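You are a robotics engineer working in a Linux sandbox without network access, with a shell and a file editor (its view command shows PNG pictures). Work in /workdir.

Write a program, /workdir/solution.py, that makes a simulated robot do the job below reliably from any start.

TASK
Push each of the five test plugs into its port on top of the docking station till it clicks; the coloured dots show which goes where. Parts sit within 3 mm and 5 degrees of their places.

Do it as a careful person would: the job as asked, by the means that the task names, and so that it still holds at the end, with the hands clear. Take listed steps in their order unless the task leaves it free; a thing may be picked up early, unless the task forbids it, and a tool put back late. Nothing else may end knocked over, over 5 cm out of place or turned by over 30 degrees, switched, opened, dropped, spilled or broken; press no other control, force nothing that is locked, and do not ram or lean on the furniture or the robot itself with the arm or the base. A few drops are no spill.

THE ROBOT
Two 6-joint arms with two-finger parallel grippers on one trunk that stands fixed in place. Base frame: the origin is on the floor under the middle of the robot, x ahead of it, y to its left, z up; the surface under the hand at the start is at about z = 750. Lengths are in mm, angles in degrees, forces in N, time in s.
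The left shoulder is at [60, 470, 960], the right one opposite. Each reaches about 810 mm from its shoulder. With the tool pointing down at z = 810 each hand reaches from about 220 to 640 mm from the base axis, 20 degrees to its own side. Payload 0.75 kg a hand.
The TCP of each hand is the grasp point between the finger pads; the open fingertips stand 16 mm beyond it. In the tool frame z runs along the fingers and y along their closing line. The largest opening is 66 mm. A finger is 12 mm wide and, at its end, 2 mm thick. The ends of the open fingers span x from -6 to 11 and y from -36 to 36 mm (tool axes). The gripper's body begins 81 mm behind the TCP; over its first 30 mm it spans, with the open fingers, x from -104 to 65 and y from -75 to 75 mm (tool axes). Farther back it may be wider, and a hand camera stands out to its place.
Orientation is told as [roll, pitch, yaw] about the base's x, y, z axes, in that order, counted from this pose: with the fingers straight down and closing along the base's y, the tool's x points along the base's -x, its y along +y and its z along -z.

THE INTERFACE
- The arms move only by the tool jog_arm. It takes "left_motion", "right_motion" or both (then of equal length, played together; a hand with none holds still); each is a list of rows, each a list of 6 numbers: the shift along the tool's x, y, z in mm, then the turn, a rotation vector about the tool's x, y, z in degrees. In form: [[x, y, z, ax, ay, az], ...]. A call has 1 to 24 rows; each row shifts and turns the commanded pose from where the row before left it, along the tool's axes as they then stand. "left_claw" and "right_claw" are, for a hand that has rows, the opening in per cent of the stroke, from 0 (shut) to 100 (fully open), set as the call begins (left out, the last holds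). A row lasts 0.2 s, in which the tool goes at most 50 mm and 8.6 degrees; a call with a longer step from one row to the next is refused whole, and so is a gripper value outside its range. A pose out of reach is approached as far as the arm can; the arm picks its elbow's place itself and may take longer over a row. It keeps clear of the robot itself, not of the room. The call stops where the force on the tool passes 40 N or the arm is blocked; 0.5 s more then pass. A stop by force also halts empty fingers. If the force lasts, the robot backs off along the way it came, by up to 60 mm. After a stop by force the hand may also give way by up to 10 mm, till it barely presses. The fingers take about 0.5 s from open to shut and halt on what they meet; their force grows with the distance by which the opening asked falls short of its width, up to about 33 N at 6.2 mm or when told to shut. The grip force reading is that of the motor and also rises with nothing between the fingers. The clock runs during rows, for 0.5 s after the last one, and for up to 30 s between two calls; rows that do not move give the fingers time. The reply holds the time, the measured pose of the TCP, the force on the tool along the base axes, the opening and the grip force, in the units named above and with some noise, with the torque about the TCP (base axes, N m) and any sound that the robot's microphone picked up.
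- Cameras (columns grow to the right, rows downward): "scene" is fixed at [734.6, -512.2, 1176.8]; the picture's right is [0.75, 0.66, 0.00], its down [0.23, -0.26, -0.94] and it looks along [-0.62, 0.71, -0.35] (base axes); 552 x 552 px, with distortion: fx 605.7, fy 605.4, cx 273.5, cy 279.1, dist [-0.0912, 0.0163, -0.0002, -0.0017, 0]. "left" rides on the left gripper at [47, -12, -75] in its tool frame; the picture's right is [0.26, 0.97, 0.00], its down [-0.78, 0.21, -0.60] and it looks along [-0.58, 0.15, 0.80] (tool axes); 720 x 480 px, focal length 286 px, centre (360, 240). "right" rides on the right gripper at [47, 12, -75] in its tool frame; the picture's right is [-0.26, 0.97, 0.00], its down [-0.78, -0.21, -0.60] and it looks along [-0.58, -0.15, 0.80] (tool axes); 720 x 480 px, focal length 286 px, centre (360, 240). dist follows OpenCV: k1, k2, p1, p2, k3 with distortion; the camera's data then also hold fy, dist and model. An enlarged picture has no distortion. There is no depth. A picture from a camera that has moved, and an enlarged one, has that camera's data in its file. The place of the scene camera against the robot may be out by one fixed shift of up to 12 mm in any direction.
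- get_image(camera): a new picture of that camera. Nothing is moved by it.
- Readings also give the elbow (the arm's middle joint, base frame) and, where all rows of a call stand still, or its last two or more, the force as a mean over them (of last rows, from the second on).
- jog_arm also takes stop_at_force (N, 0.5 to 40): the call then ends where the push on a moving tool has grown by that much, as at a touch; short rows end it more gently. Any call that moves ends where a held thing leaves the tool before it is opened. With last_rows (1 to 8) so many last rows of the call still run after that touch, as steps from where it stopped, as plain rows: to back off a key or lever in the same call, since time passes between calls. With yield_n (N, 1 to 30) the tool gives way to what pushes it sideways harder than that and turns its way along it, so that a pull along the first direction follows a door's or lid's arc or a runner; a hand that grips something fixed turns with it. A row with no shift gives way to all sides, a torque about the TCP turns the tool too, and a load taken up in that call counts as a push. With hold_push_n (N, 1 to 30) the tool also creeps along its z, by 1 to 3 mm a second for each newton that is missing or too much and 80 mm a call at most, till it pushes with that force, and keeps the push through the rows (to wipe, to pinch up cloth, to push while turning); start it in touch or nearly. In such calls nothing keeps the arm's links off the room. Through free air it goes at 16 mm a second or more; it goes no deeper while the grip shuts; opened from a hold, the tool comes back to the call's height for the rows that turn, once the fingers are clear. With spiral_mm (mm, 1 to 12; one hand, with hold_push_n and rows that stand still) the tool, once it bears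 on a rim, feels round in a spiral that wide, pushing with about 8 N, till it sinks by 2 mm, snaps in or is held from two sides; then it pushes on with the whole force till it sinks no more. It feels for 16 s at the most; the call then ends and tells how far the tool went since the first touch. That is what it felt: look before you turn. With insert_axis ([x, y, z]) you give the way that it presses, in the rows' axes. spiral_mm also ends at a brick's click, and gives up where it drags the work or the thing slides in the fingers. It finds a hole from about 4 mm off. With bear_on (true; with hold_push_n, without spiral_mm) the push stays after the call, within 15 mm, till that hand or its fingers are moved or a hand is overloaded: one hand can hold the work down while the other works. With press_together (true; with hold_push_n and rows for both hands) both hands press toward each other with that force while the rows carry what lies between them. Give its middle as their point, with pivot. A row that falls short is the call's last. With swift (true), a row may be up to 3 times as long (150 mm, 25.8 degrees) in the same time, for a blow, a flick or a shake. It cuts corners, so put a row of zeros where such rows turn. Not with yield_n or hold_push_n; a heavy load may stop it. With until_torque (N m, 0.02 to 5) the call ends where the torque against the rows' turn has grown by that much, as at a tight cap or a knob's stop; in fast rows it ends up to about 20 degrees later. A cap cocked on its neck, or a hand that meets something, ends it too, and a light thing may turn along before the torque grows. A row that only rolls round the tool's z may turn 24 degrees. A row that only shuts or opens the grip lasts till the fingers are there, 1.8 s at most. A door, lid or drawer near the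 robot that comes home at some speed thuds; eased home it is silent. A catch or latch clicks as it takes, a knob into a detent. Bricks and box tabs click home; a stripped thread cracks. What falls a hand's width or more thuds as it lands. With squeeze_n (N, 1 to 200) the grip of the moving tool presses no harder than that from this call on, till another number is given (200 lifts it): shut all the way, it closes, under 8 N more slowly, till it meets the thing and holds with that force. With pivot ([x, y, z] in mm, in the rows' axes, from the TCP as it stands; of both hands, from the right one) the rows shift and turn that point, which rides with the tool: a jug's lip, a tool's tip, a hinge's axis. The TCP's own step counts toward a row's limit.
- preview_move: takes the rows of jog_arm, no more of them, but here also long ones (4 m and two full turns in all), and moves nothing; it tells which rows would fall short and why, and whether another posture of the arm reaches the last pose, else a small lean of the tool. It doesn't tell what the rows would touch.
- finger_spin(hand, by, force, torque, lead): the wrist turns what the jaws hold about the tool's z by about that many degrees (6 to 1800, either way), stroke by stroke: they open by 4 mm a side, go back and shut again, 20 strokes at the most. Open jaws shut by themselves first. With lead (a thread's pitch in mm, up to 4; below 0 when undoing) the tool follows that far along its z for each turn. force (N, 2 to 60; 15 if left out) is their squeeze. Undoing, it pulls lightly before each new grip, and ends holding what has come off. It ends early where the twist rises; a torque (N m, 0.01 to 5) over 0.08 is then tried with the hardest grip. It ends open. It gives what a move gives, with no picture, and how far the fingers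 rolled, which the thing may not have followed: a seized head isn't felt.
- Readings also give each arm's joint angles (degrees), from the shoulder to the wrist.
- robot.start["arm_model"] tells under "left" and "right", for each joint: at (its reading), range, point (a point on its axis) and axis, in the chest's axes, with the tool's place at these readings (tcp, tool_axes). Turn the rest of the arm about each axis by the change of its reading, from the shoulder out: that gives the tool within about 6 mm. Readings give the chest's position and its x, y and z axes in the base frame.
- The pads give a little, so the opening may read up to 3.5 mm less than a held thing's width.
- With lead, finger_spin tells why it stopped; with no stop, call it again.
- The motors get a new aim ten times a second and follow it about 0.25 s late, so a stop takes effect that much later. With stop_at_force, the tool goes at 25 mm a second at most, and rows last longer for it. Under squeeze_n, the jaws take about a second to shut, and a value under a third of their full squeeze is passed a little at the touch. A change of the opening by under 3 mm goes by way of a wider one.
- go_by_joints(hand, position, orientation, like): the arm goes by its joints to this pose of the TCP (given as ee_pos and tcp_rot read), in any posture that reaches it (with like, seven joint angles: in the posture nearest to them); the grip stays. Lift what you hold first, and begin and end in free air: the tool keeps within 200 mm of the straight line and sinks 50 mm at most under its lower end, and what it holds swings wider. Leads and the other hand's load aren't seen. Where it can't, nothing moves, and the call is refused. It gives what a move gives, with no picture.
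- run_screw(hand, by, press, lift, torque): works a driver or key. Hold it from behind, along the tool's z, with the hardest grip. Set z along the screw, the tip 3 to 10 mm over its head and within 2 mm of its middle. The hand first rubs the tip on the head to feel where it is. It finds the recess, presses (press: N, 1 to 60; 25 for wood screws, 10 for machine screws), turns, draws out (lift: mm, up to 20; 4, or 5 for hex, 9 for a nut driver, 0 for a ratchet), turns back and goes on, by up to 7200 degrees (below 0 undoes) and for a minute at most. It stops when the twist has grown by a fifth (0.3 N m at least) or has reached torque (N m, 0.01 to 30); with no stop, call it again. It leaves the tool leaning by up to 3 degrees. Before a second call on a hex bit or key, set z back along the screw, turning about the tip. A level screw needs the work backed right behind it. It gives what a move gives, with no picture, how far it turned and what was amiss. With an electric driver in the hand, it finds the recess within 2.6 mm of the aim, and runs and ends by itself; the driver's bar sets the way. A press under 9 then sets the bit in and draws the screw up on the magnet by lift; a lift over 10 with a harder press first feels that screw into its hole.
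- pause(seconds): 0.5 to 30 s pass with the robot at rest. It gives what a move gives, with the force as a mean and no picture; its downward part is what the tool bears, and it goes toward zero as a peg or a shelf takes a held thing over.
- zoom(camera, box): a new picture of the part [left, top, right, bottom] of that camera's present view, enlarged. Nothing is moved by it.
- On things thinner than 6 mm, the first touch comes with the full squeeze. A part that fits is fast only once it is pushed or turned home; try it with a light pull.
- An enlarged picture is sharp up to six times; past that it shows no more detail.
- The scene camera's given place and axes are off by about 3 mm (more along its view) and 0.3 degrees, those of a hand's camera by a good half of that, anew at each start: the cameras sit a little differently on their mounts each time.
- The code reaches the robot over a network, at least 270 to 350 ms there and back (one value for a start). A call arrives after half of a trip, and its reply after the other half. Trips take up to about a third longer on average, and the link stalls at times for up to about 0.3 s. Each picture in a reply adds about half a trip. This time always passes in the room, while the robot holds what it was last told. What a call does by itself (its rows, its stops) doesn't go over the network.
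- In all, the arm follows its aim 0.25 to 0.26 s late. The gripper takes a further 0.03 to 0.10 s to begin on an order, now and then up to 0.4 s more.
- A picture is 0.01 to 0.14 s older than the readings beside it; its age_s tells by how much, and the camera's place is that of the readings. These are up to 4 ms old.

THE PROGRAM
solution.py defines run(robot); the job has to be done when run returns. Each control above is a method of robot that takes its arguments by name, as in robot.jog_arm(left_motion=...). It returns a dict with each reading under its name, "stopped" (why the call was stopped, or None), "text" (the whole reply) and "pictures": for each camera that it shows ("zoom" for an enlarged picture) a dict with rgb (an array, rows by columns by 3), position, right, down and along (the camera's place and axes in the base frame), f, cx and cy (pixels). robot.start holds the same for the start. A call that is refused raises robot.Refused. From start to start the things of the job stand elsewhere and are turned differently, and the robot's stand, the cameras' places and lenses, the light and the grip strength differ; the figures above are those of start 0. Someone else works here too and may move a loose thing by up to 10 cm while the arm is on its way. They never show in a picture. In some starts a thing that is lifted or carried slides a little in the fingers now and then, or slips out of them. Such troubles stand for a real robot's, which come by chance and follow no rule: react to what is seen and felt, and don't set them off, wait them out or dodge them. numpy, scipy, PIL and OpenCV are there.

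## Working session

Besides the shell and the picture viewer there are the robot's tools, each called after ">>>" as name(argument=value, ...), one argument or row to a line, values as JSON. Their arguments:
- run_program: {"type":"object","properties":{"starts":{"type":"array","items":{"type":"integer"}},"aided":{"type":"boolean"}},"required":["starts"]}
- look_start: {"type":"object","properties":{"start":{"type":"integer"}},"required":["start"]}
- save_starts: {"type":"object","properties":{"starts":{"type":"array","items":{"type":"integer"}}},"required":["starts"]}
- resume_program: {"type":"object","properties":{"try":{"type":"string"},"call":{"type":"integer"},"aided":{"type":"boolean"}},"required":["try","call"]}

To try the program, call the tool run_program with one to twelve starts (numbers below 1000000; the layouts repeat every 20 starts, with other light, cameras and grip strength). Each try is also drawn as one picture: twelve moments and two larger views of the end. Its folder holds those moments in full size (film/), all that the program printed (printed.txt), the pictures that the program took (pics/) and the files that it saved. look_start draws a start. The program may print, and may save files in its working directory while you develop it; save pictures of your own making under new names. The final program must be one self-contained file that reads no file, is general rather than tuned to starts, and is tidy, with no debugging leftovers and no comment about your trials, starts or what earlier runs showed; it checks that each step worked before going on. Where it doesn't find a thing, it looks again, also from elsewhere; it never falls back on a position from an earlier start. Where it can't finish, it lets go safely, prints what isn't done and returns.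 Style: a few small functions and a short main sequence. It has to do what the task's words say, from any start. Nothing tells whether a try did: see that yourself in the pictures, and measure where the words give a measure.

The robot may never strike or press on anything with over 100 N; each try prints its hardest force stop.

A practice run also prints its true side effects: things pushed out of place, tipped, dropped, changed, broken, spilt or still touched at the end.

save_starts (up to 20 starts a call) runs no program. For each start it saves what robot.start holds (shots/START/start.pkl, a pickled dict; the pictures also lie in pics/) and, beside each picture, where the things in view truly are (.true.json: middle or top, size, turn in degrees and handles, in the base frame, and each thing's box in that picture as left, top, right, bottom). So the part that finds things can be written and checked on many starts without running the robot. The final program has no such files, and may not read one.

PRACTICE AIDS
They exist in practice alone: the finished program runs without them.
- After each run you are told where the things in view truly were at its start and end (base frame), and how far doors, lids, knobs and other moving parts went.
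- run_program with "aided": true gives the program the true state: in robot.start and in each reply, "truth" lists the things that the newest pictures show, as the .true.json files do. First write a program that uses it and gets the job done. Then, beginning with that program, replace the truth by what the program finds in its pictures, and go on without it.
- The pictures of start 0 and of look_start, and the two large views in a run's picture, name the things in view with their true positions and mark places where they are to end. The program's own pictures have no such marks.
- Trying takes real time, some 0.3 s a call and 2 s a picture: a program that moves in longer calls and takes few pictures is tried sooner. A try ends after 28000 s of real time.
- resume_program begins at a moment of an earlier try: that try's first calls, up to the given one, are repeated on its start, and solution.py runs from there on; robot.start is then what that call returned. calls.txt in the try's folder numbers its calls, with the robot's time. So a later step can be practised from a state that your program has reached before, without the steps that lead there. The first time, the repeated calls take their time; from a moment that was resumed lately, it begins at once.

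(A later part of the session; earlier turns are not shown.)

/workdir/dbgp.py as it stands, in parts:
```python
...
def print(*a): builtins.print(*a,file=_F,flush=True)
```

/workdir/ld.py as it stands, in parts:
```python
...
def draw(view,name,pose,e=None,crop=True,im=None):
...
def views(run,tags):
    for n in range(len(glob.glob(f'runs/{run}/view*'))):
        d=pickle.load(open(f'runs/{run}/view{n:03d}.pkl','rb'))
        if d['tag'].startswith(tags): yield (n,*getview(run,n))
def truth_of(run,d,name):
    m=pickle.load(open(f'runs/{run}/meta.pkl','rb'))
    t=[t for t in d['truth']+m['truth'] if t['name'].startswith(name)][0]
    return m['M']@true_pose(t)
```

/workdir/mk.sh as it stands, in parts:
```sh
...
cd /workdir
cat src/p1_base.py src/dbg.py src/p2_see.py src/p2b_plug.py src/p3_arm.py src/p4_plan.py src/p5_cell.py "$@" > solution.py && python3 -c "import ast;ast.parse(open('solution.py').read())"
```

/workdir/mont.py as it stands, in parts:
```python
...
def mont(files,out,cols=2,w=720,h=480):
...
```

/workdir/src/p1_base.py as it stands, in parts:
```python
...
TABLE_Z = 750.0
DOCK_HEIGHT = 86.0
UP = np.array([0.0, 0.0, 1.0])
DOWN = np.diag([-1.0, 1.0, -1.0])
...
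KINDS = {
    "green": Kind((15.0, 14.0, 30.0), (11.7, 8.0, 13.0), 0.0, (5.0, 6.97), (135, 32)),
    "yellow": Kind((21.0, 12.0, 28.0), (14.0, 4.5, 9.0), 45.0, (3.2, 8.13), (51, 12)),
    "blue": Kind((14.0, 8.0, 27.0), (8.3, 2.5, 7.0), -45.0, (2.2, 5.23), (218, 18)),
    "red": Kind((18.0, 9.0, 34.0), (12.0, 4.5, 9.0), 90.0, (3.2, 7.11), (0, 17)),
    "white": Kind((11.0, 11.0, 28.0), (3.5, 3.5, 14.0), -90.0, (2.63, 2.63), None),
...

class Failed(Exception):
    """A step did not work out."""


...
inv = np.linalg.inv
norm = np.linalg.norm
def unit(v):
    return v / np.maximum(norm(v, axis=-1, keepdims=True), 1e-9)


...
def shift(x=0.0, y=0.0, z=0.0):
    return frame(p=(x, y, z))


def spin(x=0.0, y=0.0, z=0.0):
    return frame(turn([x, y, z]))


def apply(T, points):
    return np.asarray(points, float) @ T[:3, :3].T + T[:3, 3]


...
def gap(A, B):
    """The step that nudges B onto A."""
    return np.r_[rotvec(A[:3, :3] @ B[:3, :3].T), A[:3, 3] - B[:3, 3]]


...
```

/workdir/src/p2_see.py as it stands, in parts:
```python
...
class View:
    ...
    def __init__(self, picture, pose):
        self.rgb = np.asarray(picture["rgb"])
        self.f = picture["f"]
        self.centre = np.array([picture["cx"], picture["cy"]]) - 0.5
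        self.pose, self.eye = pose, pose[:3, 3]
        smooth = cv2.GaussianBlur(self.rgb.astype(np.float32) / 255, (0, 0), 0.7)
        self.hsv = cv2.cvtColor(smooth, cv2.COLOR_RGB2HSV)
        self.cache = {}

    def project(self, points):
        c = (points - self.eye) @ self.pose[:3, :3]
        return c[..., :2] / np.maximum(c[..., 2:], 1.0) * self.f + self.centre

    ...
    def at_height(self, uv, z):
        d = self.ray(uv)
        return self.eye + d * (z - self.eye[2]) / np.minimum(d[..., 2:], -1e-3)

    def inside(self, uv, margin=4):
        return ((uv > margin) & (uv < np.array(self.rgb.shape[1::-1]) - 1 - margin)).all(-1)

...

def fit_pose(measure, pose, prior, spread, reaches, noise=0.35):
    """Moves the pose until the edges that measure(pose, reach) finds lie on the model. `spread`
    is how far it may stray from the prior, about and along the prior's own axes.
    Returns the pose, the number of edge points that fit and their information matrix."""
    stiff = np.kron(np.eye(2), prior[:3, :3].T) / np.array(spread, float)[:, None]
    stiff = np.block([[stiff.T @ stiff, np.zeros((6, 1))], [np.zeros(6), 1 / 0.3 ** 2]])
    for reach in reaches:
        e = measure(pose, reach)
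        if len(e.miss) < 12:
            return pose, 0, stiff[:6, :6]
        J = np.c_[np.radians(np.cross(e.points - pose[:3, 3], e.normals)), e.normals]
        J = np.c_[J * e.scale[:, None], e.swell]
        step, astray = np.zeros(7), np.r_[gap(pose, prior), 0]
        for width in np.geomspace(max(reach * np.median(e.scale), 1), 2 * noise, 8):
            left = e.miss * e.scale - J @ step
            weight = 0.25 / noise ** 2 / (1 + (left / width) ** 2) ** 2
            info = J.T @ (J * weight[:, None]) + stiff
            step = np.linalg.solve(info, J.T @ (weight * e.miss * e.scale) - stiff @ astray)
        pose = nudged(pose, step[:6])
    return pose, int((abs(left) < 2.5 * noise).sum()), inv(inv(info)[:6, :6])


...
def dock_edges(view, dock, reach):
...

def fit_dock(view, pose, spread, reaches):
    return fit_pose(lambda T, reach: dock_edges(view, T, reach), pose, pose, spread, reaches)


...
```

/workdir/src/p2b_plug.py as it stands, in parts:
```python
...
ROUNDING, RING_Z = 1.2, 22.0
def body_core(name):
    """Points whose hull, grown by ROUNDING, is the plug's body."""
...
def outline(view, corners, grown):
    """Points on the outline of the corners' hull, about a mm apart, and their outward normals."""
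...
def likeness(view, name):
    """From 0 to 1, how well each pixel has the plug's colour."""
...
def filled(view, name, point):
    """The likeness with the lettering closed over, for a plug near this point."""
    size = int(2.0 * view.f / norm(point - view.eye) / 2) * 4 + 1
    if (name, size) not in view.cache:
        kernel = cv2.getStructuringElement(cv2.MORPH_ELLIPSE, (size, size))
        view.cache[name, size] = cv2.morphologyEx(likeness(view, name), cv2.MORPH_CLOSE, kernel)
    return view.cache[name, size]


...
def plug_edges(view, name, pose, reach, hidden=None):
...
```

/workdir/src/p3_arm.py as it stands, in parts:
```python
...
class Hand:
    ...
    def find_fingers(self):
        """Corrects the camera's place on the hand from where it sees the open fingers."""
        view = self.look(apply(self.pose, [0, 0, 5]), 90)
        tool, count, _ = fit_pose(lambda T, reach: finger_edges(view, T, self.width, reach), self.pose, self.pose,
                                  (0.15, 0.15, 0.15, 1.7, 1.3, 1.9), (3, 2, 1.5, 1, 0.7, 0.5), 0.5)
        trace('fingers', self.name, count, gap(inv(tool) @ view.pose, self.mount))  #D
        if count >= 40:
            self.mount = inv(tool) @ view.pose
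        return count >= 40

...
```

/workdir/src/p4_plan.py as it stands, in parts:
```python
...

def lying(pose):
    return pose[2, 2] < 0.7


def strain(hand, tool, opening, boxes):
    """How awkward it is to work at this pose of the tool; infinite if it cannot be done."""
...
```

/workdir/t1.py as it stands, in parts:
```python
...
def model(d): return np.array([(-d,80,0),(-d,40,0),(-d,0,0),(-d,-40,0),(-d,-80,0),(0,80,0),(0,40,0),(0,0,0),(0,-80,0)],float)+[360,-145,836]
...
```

```bash
cd /workdir; python3 - <<'EOF'
s=open('src/p2_see.py').read()
s=s.replace('''def fit_pose(measure, pose, prior, spread, reaches, noise=0.35):
    """Moves the pose until the edges that measure(pose, reach) finds lie on the model. `spread`
    is how far it may stray from the prior, about and along the prior's own axes.
    Returns the pose, the number of edge points that fit and their information matrix."""
    stiff = np.kron(np.eye(2), prior[:3, :3].T) / np.array(spread, float)[:, None]
''','''def fit_pose(measure, pose, spread, reaches, noise=0.35, prior=None, axes=np.eye(4)):
    """Moves the pose until the edges that measure(pose, reach) finds lie on the model. `spread`
    is how far it may stray from the prior (else from where it began), about and along the axes.
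    Returns the pose, the number of edge points that fit and their information matrix."""
    prior = pose if prior is None else prior
    stiff = np.kron(np.eye(2), axes[:3, :3].T) / np.array(spread, float)[:, None]
''')
s=s.replace("dock_edges(view, T, reach), pose, pose, spread, reaches)","dock_edges(view, T, reach), pose, spread, reaches, prior=prior)").replace("def fit_dock(view, pose, spread, reaches):","def fit_dock(view, pose, spread, reaches, prior=None):")
s=s.replace('''    def inside(self''','''    def scale(self, point):
        """Pixels per mm at the point."""
        return self.f / max((point - self.eye) @ self.pose[:3, 2], 1.0)

    def sample(self, image, points):
        uv = self.project(points)
        return map_coordinates(image, [uv[..., 1], uv[..., 0]], output=float, order=1)

    def inside(self''')
open('src/p2_see.py','w').write(s)
s=open('src/p3_arm.py').read()
s=s.replace('''self.pose, self.pose,
                                  (0.15, 0.15, 0.15, 1.7, 1.3, 1.9), (3, 2, 1.5, 1, 0.7, 0.5), 0.5)''','''self.pose,
                                  (0.15, 0.15, 0.15, 1.7, 1.3, 1.9), (3, 2, 1.5, 1, 0.7, 0.5), 0.5, axes=self.pose)''')
open('src/p3_arm.py','w').write(s)
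s=open('src/p1_base.py').read()
s=s.replace("DOCK_HEIGHT = 86.0\n","DOCK_HEIGHT, RACK_HEIGHT = 86.0, 22.0\n")
s=s.replace('''

class Failed''','''RACK_SLOTS = {"red": 40.0, "blue": -40.0}


class Failed''')
open('src/p1_base.py','w').write(s)

s=open('src/p2b_plug.py').read()
s=s.replace("size = int(2.0 * view.f / norm(point - view.eye) / 2) * 4 + 1","size = min(int(view.scale(point)), 12) * 4 + 1")
s+='''

def resting_poses(name, floor):
    """The ways in which the plug can stand or lie on a level floor."""
    (w, t, length), foot = KINDS[name].body, KINDS[name].tip[2]
    foot = foot / 2 if floor > TABLE_Z else RACK_HEIGHT if name in RACK_SLOTS else foot
    rests = shift(z=foot), shift(z=length) @ spin(x=180), shift(z=t / 2) @ spin(x=90), shift(z=w / 2) @ spin(y=90)
    if name == "white":
        return [shift(z=floor) @ rest for rest in [*rests[:2], *(spin(z=yaw) @ rests[2] for yaw in range(0, 180, 10))]]
    return [shift(z=floor) @ spin(z=yaw) @ rest for rest in rests for yaw in range(0, 180, 15)]


def lying(pose):
    return abs(pose[2, 2]) < 0.7


def body_middle(name, pose):
    return apply(pose, [0, 0, KINDS[name].body[2] / 2])


def silhouette(uv, size):
    hull = cv2.convexHull(np.round(uv * 16).astype(np.int32))
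    return cv2.fillConvexPoly(np.zeros(size, np.uint8), hull, 255, cv2.LINE_AA, 4).astype(np.float32) / 255


def matches(view, name, point, floor, slack):
    """Resting poses within `slack` mm of the point with how well they cover the plug's colour, best first."""
    centre, k, half = view.project(point), 1.5 / view.scale(point), 40
    far = half + int(1.5 * slack)
    colour = cv2.warpAffine(filled(view, name, point), np.c_[np.eye(2) * k, far - k * centre], (2 * far + 1,) * 2)
    found = []
    for rest in resting_poses(name, floor):
        middle = body_middle(name, rest)
        pose = shift(*view.at_height(centre, middle[2]) - middle) @ rest
        uv = view.project(outline(view, apply(pose, body_core(name)), ROUNDING)[0])
        inner = silhouette((uv - centre) * k + half, (2 * half + 1,) * 2)
        band = cv2.dilate(inner, np.ones((9, 9))) - inner
        scores = cv2.matchTemplate(colour, inner / (inner.sum() + 1) - band / (band.sum() + 1), cv2.TM_CCORR)
        _, score, _, at = cv2.minMaxLoc(scores)
        found.append((score, shift(*view.at_height(centre + (np.array(at) + half - far) / k, middle[2]) - middle) @ rest))
    return sorted(found, key=lambda match: -match[0])


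def markings(view, name, pose):
    """How well the picture bears out which faces are the lettered wide ones and which end has the tip."""
    (w, t, length), (tip_w, tip_t, tip) = KINDS[name].body, KINDS[name].tip
    eye, score = apply(inv(pose), view.eye), 0.0
    a, b = (g.ravel() for g in np.meshgrid(np.linspace(-0.3, 0.3, 9), np.linspace(0.15, 0.85, 21)))
    faces = (np.c_[w / 2 * np.sign(eye[0]) + 0 * a, a * t, b * length], -abs(unit(eye)[0])), \\
            (np.c_[a * w, t / 2 * np.sign(eye[1]) + 0 * a, b * length], abs(unit(eye)[1]))
    for points, weight in faces if name != "white" else ():
        lettered = 1 - view.sample(likeness(view, name), apply(pose, points)).mean()
        score += (abs(weight) > 0.25) * weight * min(lettered, 0.25)
    if pose[2, 2] > 0.7:
        return score
    metal = view.sample(likeness(view, "white"), apply(pose, np.c_[a * tip_w, a * tip_t, -(0.3 + 0.7 * b) * tip]))
    return score + 0.4 * (metal.mean() - 0.4)


def fit_plug(view, name, pose, spread, reaches, hidden=None, **options):
    """The fitted pose and the share of the plug's outline that the picture bears out."""
    pose, count, _ = fit_pose(lambda T, reach: plug_edges(view, name, T, reach, hidden), pose, spread, reaches, 0.6, **options)
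    points = outline(view, apply(pose, body_core(name)), ROUNDING)[0]
    whole = len(points) if hidden is None else (~hidden(points)).sum()
    return pose, count / (whole + (42 if name == "white" else 1))


def find_plug(view, name, point, floor, slack):
    """The pose of the plug that rests near the point, or None."""
    guesses, fits = [], []
    for score, pose in matches(view, name, point, floor, slack)[:12]:
        if score > 0.3 and len(guesses) < 4 and all(norm(gap(pose, other)[:3]) > 20 for other in guesses):
            guesses.append(pose)
    guesses += [pose @ spin(z=90) for pose in guesses[:2] if name == "green"]
    guesses += [pose @ shift(z=KINDS[name].body[2]) @ spin(x=180) for pose in guesses if lying(pose)]
    for guess in guesses:
        for tilt in (0.8, 10) if lying(guess) else (1.0,):
            spread = tilt, tilt, 10, 6, 6, 2.5 + tilt / 3 + 2 * (floor > TABLE_Z)
            pose, share = fit_plug(view, name, guess, spread, (2, 1.5, 1, 0.6, 0.5))
            fits.append((share + markings(view, name, pose) - 0.008 * tilt, pose))
    score, pose = max(fits, key=lambda fit: fit[0], default=(0, None))
    trace('   find', name, score, pose is not None and pose[:3, 3], pose is not None and pose[:3, 2], sorted(round(f[0], 2) for f in fits)[::-1][:5])  #D
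    return pose if score > 0.55 else None


def colour_spots(view, name, grid):
    """The points of a level grid, 2 mm apart, where the plug's colour stands out; the clearest first."""
    colour = view.sample(likeness(view, name), grid).astype(np.float32)
    spot = cv2.GaussianBlur(colour, (0, 0), 2.5) - cv2.GaussianBlur(colour, (0, 0), 8)
    peak = (spot == cv2.dilate(spot, np.ones((11, 11)))) & (spot > 0.17) & view.inside(view.project(grid), 8)
    return grid[peak][np.argsort(-spot[peak])]
'''
open('src/p2b_plug.py','w').write(s)
s=open('src/p4_plan.py').read()
s=s.replace('''def lying(pose):
    return pose[2, 2] < 0.7


''','')
open('src/p4_plan.py','w').write(s)
EOF
cat > t23.py <<'EOF'
exec(open('ld.py').read())
import sys
LOG=[]
def trace(*a): LOG.append(a)
ims=[]
for s in (3,12,15,18,7,0):
    run=f'007_start{s}'
    for n,d,v in views(run,('near','far')):
        name=d['tag'].split()[1]; P=truth_of(run,d,name); t0=time.time()
        T=find_plug(v,name,body_middle(name,P)+[6,-5,0],TABLE_Z,20); dt=time.time()-t0
        if T is None: print(s,n,d['tag'],'NONE',LOG[-1][2:]); ims.append(draw(v,name,P)); continue
        g=min((gap(T@spin(z=a),P) for a in range(0,360,3 if name=='white' else 180)),key=lambda g:norm(g[:3]))
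        bad=norm(g[:3])>4 or norm(g[3:])>9 or LOG[-1][2]<.75
        if bad or '-v' in sys.argv: print(s,n,d['tag'],'%.2f'%LOG[-1][2],g,np.array(LOG[-1][-1]),'%.1fs'%dt)
        if bad: ims.append(draw(v,name,T,plug_edges(v,name,T,.5)))
mont(ims[:18],'v/m.jpg',6,300,300)
EOF
python3 t23.py
```

```text
3 10 far yellow 1.25 [149.63 -15.16   0.16   1.18  20.31   1.05] [1.25 1.24 1.1  1.08 1.04] 1.4s
3 11 far green NONE (np.float64(0.4318553670516329), array([417.92, 132.92, 778.06]), array([ 0.01, -0.  , -1.  ]), [np.float64(0.43), np.float64(0.42), np.float64(0.37), np.float64(0.32), np.float64(0.32)])
3 16 far green 0.95 [ -6.1   -2.96 -89.81   0.08   6.03 -10.73] [0.95 0.95 0.85 0.85 0.82] 0.5s
3 19 far yellow 0.80 [164.09 -11.06  -0.15   1.03  19.1    3.99] [0.8  0.67 0.66 0.64 0.46] 0.6s
3 21 near green 0.76 [  96.21 -146.86    5.1    -0.05    5.51   25.37] [0.76 0.76 0.74 0.74 0.63] 0.6s
3 22 near yellow 1.24 [150.19 -15.4    0.13  -0.08  19.39   2.71] [1.24 1.24 1.12 1.12 0.85] 1.0s
3 23 near white 0.96 [-4.92 -4.03 -0.44 -0.46  2.97  1.03] [0.96 0.95 0.44 0.41 0.38] 0.6s
12 11 far green 0.77 [ 0.39  5.09 87.6  -2.67  2.17 -5.01] [0.77 0.69 0.61 0.5  0.49] 0.5s
12 17 far green 0.64 [ -0.44  -0.81 -89.88  -4.18   0.67   6.53] [0.64 0.62 0.51 0.48 0.47] 0.7s
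12 21 near green 0.91 [  4.51  -1.78 -89.69  -5.26   2.68  -4.7 ] [0.91 0.83 0.77 0.77 0.63] 0.6s
12 22 near yellow 1.23 [-65.17 -73.26 -67.89   5.68  -6.33   2.19] [1.23 1.16 0.84 0.83 0.75] 0.7s
12 23 near white NONE (0, False, False, [])
15 16 far white 0.96 [11.96 -0.99  4.49 -1.68  1.94  1.93] [0.96 0.9  0.45 0.45 0.36] 0.7s
15 20 far red NONE (np.float64(0.35948419632065665), array([410.71,   7.9 , 754.53]), array([0.59, 0.8 , 0.  ]), [np.float64(0.36), np.float64(0.35), np.float64(0.35), np.float64(0.27), np.float64(0.25)])
15 23 near green 0.73 [-4.59 -1.43 86.99  0.81  0.9   1.01] [0.73 0.73 0.7  0.61 0.61] 0.8s
18 12 far green NONE (np.float64(0.4822628702875312), array([443.96, -19.63, 759.67]), array([-0.61,  0.77,  0.2 ]), [np.float64(0.48), np.float64(0.48), np.float64(0.48), np.float64(0.48), np.float64(0.44)])
18 22 far red NONE (np.float64(0.34088235294117647), array([412.53, 132.13, 762.85]), array([ 0.4 ,  0.66, -0.64]), [np.float64(0.34), np.float64(0.25), np.float64(0.21), np.float64(0.18), np.float64(0.17)])
18 24 near green 0.96 [153.65  89.07   0.05  -0.44   6.3   33.54] [0.96 0.96 0.59 0.49 0.48] 0.5s
7 20 far green 0.63 [-1.51  0.66 -0.29  0.84  1.32 -0.27] [0.63 0.56 0.55 0.46 0.3 ] 0.6s
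7 23 near white 1.05 [ 3.51  6.79 -0.39 -1.12  2.7   0.65] [1.05 1.03 0.42 0.4  0.39] 0.6s
0 14 far green 0.66 [ 2.15 -6.61  1.75  2.85  0.74 -1.41] [0.66 0.52 0.51 0.5  0.43] 0.5s
0 16 far green 0.66 [ 0.17 -2.46  0.11  1.39  2.42 -0.86] [0.66 0.46 0.43 0.43 0.34] 0.5s
0 20 near green 0.78 [  3.95   1.55 -87.05   0.94   0.36   0.61] [0.78 0.74 0.74 0.68 0.68] 0.5s
0 22 near white 1.05 [ 5.59 -0.62 -0.64  0.18 -0.15  4.98] [1.05 1.03 0.99 0.66 0.47] 0.6s
```

View /workdir/v/m.jpg

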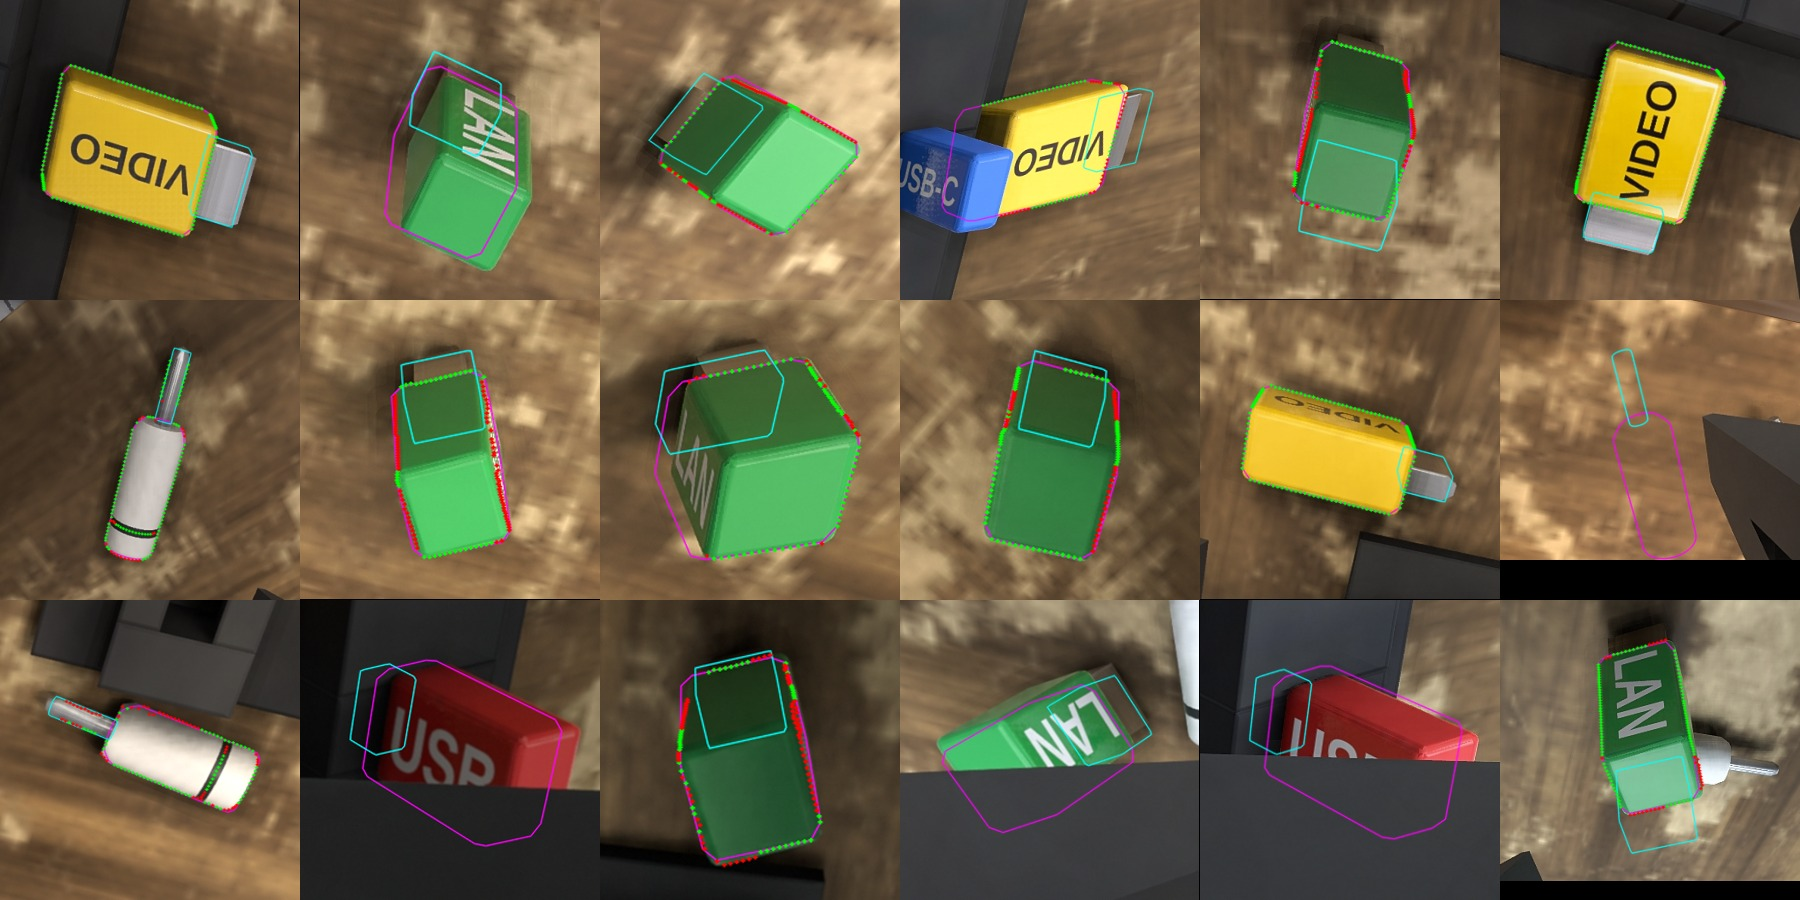

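```bash
cd /workdir; ls; wc -l src/*; cat mk.sh; cat src/p1_base.py; cat src/dbg.py
```

```text
arm0.py
dbgp.py
dev.py
e1.py
e2.py
e3.py
e4.py
e5.py
fits10.pkl
fits20.pkl
kin.py
ld.py
lib0.py
lv.py
mk.sh
mont.py
pics
runs
shots
show_truth.py
sight21.pkl
solution.py
src
start0
t1.py
t10.py
t11.py
t12.py
t13.py
t14.py
t15.py
t16.py
t17.py
t18.py
t19.py
t2.py
t20.py
t21.py
t22.py
t23.py
t3.py
t4.py
t5.py
t6.py
t7.py
t8.py
v
vis.py
   17 src/dbg.py
   86 src/p1_base.py
  205 src/p2_see.py
  189 src/p2b_plug.py
  216 src/p3_arm.py
  114 src/p4_plan.py
   80 src/p5_cell.py
  907 total
#!/bin/bash
cd /workdir
cat src/p1_base.py src/dbg.py src/p2_see.py src/p2b_plug.py src/p3_arm.py src/p4_plan.py src/p5_cell.py "$@" > solution.py && python3 -c "import ast;ast.parse(open('solution.py').read())"
"""Pushes the five test plugs into their ports on the docking station.

Lengths are in mm, angles in degrees, poses are 4 x 4 matrices. The arms are calibrated against
the dock, and each plug is measured on the table, in the fingers and above its port.
"""
import itertools
from collections import namedtuple

import cv2
import numpy as np
from scipy.ndimage import gaussian_filter1d, map_coordinates
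from scipy.optimize import least_squares
from scipy.spatial.transform import Rotation

TABLE_Z = 750.0
DOCK_HEIGHT, RACK_HEIGHT = 86.0, 22.0
UP = np.array([0.0, 0.0, 1.0])
DOWN = np.diag([-1.0, 1.0, -1.0])

# A plug's frame: origin where the tip leaves the body, z towards its back, x along its wide side.
# The dock's frame: origin in the middle of its top, y along the row of ports, z up.
Kind = namedtuple("Kind", "body tip port_y rim hue")
KINDS = {
    "green": Kind((15.0, 14.0, 30.0), (11.7, 8.0, 13.0), 0.0, (5.0, 6.97), (135, 32)),
    "yellow": Kind((21.0, 12.0, 28.0), (14.0, 4.5, 9.0), 45.0, (3.2, 8.13), (51, 12)),
    "blue": Kind((14.0, 8.0, 27.0), (8.3, 2.5, 7.0), -45.0, (2.2, 5.23), (218, 18)),
    "red": Kind((18.0, 9.0, 34.0), (12.0, 4.5, 9.0), 90.0, (3.2, 7.11), (0, 17)),
    "white": Kind((11.0, 11.0, 28.0), (3.5, 3.5, 14.0), -90.0, (2.63, 2.63), None),
}
RACK_SLOTS = {"red": 40.0, "blue": -40.0}


class Failed(Exception):
    """A step did not work out."""


# ---------------------------------------------------------------- geometry

inv = np.linalg.inv
norm = np.linalg.norm


def unit(v):
    return v / np.maximum(norm(v, axis=-1, keepdims=True), 1e-9)


def turn(vector):
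    return Rotation.from_rotvec(np.array(vector, float), degrees=True).as_matrix()


def rotvec(R):
    return Rotation.from_matrix(R[:3, :3]).as_rotvec(degrees=True)


def frame(R=np.eye(3), p=(0, 0, 0)):
    T = np.eye(4)
    T[:3, :3], T[:3, 3] = R, p
    return T


def shift(x=0.0, y=0.0, z=0.0):
    return frame(p=(x, y, z))


def spin(x=0.0, y=0.0, z=0.0):
    return frame(turn([x, y, z]))


def apply(T, points):
    return np.asarray(points, float) @ T[:3, :3].T + T[:3, 3]


def nudged(T, step):
    """T turned about its own origin by step[:3] and shifted by step[3:], in the outer axes."""
    return frame(turn(step[:3]) @ T[:3, :3], T[:3, 3] + step[3:])


def gap(A, B):
    """The step that nudges B onto A."""
    return np.r_[rotvec(A[:3, :3] @ B[:3, :3].T), A[:3, 3] - B[:3, 3]]


def circle(count):
    a = np.linspace(0, 2 * np.pi, count, endpoint=False)
    return np.c_[np.cos(a), np.sin(a), 0 * a]


import pickle as _pk, time as _tm
_F = open('dbg.txt', 'w'); _PICS = []; _T = {'t': 0, 'tag': ''}
np.set_printoptions(precision=2, suppress=True, linewidth=200)
def trace(*a):
    print('%6.1f' % _T['t'], *[round(float(x), 2) if isinstance(x, (float, np.floating)) else x for x in a], file=_F, flush=True)
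def keep(hand, view, picture, **more):
    n = len(_PICS); _PICS.append(n)
    _pk.dump(dict(hand=hand.name, q=hand.q, tool=hand.pose, pose=view.pose, errors=hand.errors, mount=hand.mount, width=hand.width, t=_T['t'], tag=_T['tag'], truth=_T.get('truth'),
                  picture={**{k: v for k, v in picture.items() if k != 'rgb'}, 'png': cv2.imencode('.png', picture['rgb'])[1]}), open('view%03d.pkl' % n, 'wb'))
    trace('   [view %d %s f=%d]' % (n, hand.name, view.f))
def note(hand, reply, n, options):
    _T['t'] = reply['time']
    if reply.get('truth'): _T['truth'] = reply['truth']
    extra = [l for l in reply['text'].splitlines() if not l.startswith(('time', 'left_', 'right_', 'chest', 'left joints', 'right joints'))]
    trace('      jog', hand.name[0], n, options or '', hand.pose[:3, 3], 'F', hand.force, 'w', hand.width, reply['stopped'] or '', ' | '.join(extra))
```

```bash
cd /workdir; cat src/p2_see.py
```

```text
# ---------------------------------------------------------------- pictures

class View:
    """A picture with the pose of its camera."""

    def __init__(self, picture, pose):
        self.rgb = np.asarray(picture["rgb"])
        self.f = picture["f"]
        self.centre = np.array([picture["cx"], picture["cy"]]) - 0.5
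        self.pose, self.eye = pose, pose[:3, 3]
        smooth = cv2.GaussianBlur(self.rgb.astype(np.float32) / 255, (0, 0), 0.7)
        self.hsv = cv2.cvtColor(smooth, cv2.COLOR_RGB2HSV)
        self.cache = {}

    def project(self, points):
        c = (points - self.eye) @ self.pose[:3, :3]
        return c[..., :2] / np.maximum(c[..., 2:], 1.0) * self.f + self.centre

    def ray(self, uv):
        d = (np.asarray(uv, float) - self.centre) / self.f
        return np.concatenate([d, np.ones(d.shape[:-1] + (1,))], -1) @ self.pose[:3, :3].T

    def at_height(self, uv, z):
        d = self.ray(uv)
        return self.eye + d * (z - self.eye[2]) / np.minimum(d[..., 2:], -1e-3)

    def scale(self, point):
        """Pixels per mm at the point."""
        return self.f / max((point - self.eye) @ self.pose[:3, 2], 1.0)

    def sample(self, image, points):
        uv = self.project(points)
        return map_coordinates(image, [uv[..., 1], uv[..., 0]], output=float, order=1)

    def inside(self, uv, margin=4):
        return ((uv > margin) & (uv < np.array(self.rgb.shape[1::-1]) - 1 - margin)).all(-1)

    def across(self, points, normals):
        """For edges in the planes through the eye with these normals: their pixels, their normals
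        in the picture and the pixels per mm across them."""
        n = normals @ self.pose[:3, :2]
        depth = np.maximum((points - self.eye) @ self.pose[:3, 2], 1.0)
        return self.project(points), unit(n), self.f / depth / np.maximum(norm(n, axis=1), 0.1)


def camera_pose(picture):
    axes = np.array([picture["right"], picture["down"], picture["along"]]).T
    return frame(Rotation.from_matrix(axes).as_matrix(), picture["position"])


def profiles(image, uv, normals, reach):
    """Samples the image every half pixel along the normals."""
    s = np.arange(-2 * reach - 5, 2 * reach + 5, 0.5)
    at = uv[:, None] + s[:, None] * normals[:, None]
    return s, map_coordinates(image, [at[..., 1], at[..., 0]], output=float, order=1, mode="nearest")


def peaks(response, s, reach, gate=1.0):
    """The place and the height of the best peak near the middle of each profile."""
    rows = np.arange(len(response))
    i = (response * gate * np.exp(-0.5 * (s / reach) ** 2)).argmax(1)
    height = (response * gate)[rows, i]
    for _ in range(3):
        i = np.clip(i, 2, len(s) - 3)
        i = i + np.stack([response[rows, i + k] for k in (-1, 0, 1)]).argmax(0) - 1
    a, b, c = (response[rows, i + k] for k in (-1, 0, 1))
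    place = s[i] + 0.5 * np.clip(0.5 * (a - c) / np.minimum(a - 2 * b + c, -1e-9), -1, 1)
    return place, height * (abs(place) < 2 * reach)


# Edge points of a model, found in a picture: each lies `miss` mm off along its normal, and a
# pixel there is 1 / scale mm. Blur makes bright edges (`swell`) seem to stand further out.
Edges = namedtuple("Edges", "points normals miss scale swell")


def fit_pose(measure, pose, spread, reaches, noise=0.35, prior=None, axes=np.eye(4)):
    """Moves the pose until the edges that measure(pose, reach) finds lie on the model. `spread`
    is how far it may stray from the prior (else from where it began), about and along the axes.
    Returns the pose, the number of edge points that fit and their information matrix."""
    prior = pose if prior is None else prior
    stiff = np.kron(np.eye(2), axes[:3, :3].T) / np.array(spread, float)[:, None]
    stiff = np.block([[stiff.T @ stiff, np.zeros((6, 1))], [np.zeros(6), 1 / 0.3 ** 2]])
    for reach in reaches:
        e = measure(pose, reach)
        if len(e.miss) < 12:
            return pose, 0, stiff[:6, :6]
        J = np.c_[np.radians(np.cross(e.points - pose[:3, 3], e.normals)), e.normals]
        J = np.c_[J * e.scale[:, None], e.swell]
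        step, astray = np.zeros(7), np.r_[gap(pose, prior), 0]
        for width in np.geomspace(max(reach * np.median(e.scale), 1), 2 * noise, 8):
            left = e.miss * e.scale - J @ step
            weight = 0.25 / noise ** 2 / (1 + (left / width) ** 2) ** 2
            info = J.T @ (J * weight[:, None]) + stiff
            step = np.linalg.solve(info, J.T @ (weight * e.miss * e.scale) - stiff @ astray)
        pose = nudged(pose, step[:6])
    return pose, int((abs(left) < 2.5 * noise).sum()), inv(inv(info)[:6, :6])


def colour_mask(view, name, least):
    h, s, v = view.hsv.transpose(2, 0, 1)
    if name == "white":
        return (s < 0.2) & (v > 0.35)
    hue, width = KINDS[name].hue
    return (abs((h - hue + 180) % 360 - 180) < width) & (s > least) & (v > 0.12)


def blobs(mask, least):
    """The outlines of the patches of a mask."""
    found = cv2.findContours(mask.astype(np.uint8), cv2.RETR_LIST, cv2.CHAIN_APPROX_NONE)[0]
    return [c[:, 0].astype(np.float32) for c in found if cv2.contourArea(c, True) < -least]


# ---------------------------------------------------------------- the dock

DOT_X, DOT_RADIUS, RIM_Z = -10.64, 3.64, 0.34
LABEL_X, LABEL_Z = -15.3, (-5.5, -32.5)


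def dock_marks():
    """Rows of point, outward normal, face normal, and 1 for a thin line or 0 for an edge."""
    marks = []
    for name, kind in KINDS.items():
        (hx, hy), y = kind.rim, kind.port_y
        for n in circle(20):
            marks.append([*(n * DOT_RADIUS + [DOT_X, y, 0]), *n, *UP, 0])
            if name == "white":
                marks.append([*(n * hx + [0, y, RIM_Z]), *n, *UP, 1])
        for s in (-1, 1) if name != "white" else ():
            marks += [[s * hx, y + t, RIM_Z, s, 0, 0, *UP, 1] for t in np.linspace(1.2 - hy, hy - 1.2, 9)]
            marks += [[t, y + s * hy, RIM_Z, 0, s, 0, *UP, 1] for t in np.linspace(1.2 - hx, hx - 1.2, 4)]
    for y, (z, s) in itertools.product(np.arange(-110, 111, 10), zip(LABEL_Z, (1, -1))):
        marks.append([LABEL_X, y, z, 0, 0, s, -1, 0, 0, 0])
    return np.array(marks, float)


DOCK_MARKS = dock_marks()


def dock_edges(view, dock, reach):
    points = apply(dock, DOCK_MARKS[:, :3])
    out, face = (DOCK_MARKS[:, k:k + 3] @ dock[:3, :3].T for k in (3, 6))
    sight = unit(points - view.eye)
    normals = unit(np.cross(np.cross(out, face), sight))
    normals *= np.sign((normals * out).sum(1))[:, None]
    uv, n, scale = view.across(points, normals)
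    seen = view.inside(uv) & ((sight * face).sum(1) < -0.17)
    size = np.median(scale[seen]) if seen.any() else 1.0
    reach, line, blur = max(reach * size, 1.2), DOCK_MARKS[:, 9] > 0, max(1.4, 0.5 * size)
    s, grey = profiles(view.rgb.max(2), uv, n, reach)
    ridge = -gaussian_filter1d(grey, blur, order=2) * blur ** 2 * 3
    edge = -gaussian_filter1d(grey, 1.6, order=1) * 1.6
    place, height = peaks(np.where(line[:, None], ridge, edge), s, reach)
    seen &= height > 0.15 * (np.percentile(grey, 25, axis=1) + 15)
    return Edges(points[seen], normals[seen], (place / scale)[seen], scale[seen], ~line[seen])


def dot_spots(view, z):
    """Round patches of the dots' size and colours, as (name, place at height z)."""
    value = view.hsv[..., 2]
    bright = value > 0.7 * cv2.dilate(value, np.ones((7, 7)))
    spots = []
    for name in KINDS:
        for outline in blobs(colour_mask(view, name, 0.3) & bright, 3):
            flat = view.at_height(outline, z)
            middle, sides, _ = cv2.minAreaRect(flat[:, :2].astype(np.float32))
            if 3.5 < min(sides) and max(sides) < 11:
                spots.append((name, np.r_[middle, z]))
    return spots


def dock_guesses(view, expected, slack):
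    """Level poses of the dock that put several dots on patches of their colours, best first."""
    spots = dot_spots(view, expected[2, 3])
    guesses = {}
    for (a, p), (b, q) in itertools.combinations(spots, 2):
        if a == b or not 0.8 < norm(p - q) / abs(KINDS[a].port_y - KINDS[b].port_y) < 1.25:
            continue
        pitch = (p - q) / (KINDS[a].port_y - KINDS[b].port_y)
        middle = p - pitch * KINDS[a].port_y
        hits = [i for i, (c, r) in enumerate(spots) if norm(middle + pitch * KINDS[c].port_y - r) < 5]
        y = unit(pitch)
        pose = frame(np.c_[np.cross(y, UP), y, UP], middle) @ shift(x=-DOT_X)
        if norm(gap(pose, expected)) < slack:
            guesses[tuple(hits)] = pose
    best = sorted(guesses, key=len, reverse=True)[:5]
    return [(guesses[hits], [spots[i] for i in hits]) for hits in best]


def fit_dock(view, pose, spread, reaches, prior=None):
    return fit_pose(lambda T, reach: dock_edges(view, T, reach), pose, spread, reaches, prior=prior)


def find_dock(view, expected, slack):
    """The dock's pose as this picture shows it and its information matrix, or None."""
    fits = [fit_dock(view, expected, (2, 2, 2, 5, 5, 5), (3, 2, 1, 0.5, 0.4))]
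    for pose, spots in dock_guesses(view, expected, slack):
        dots = np.array([[DOT_X, KINDS[name].port_y, 0] for name, _ in spots])
        uv = view.project(np.array([p for _, p in spots]))
        step = least_squares(lambda x: np.r_[(view.project(apply(nudged(pose, x), dots)) - uv).ravel(),
                                             x[:3] / 3, x[3:] / 10], np.zeros(6)).x
        fits.append(fit_dock(view, nudged(pose, step), (4, 4, 4, 10, 10, 10), (1.5, 1, 0.6, 0.4)))
    pose, count, info = max(fits, key=lambda fit: fit[1])
    return (pose, info) if count >= 60 else None
```

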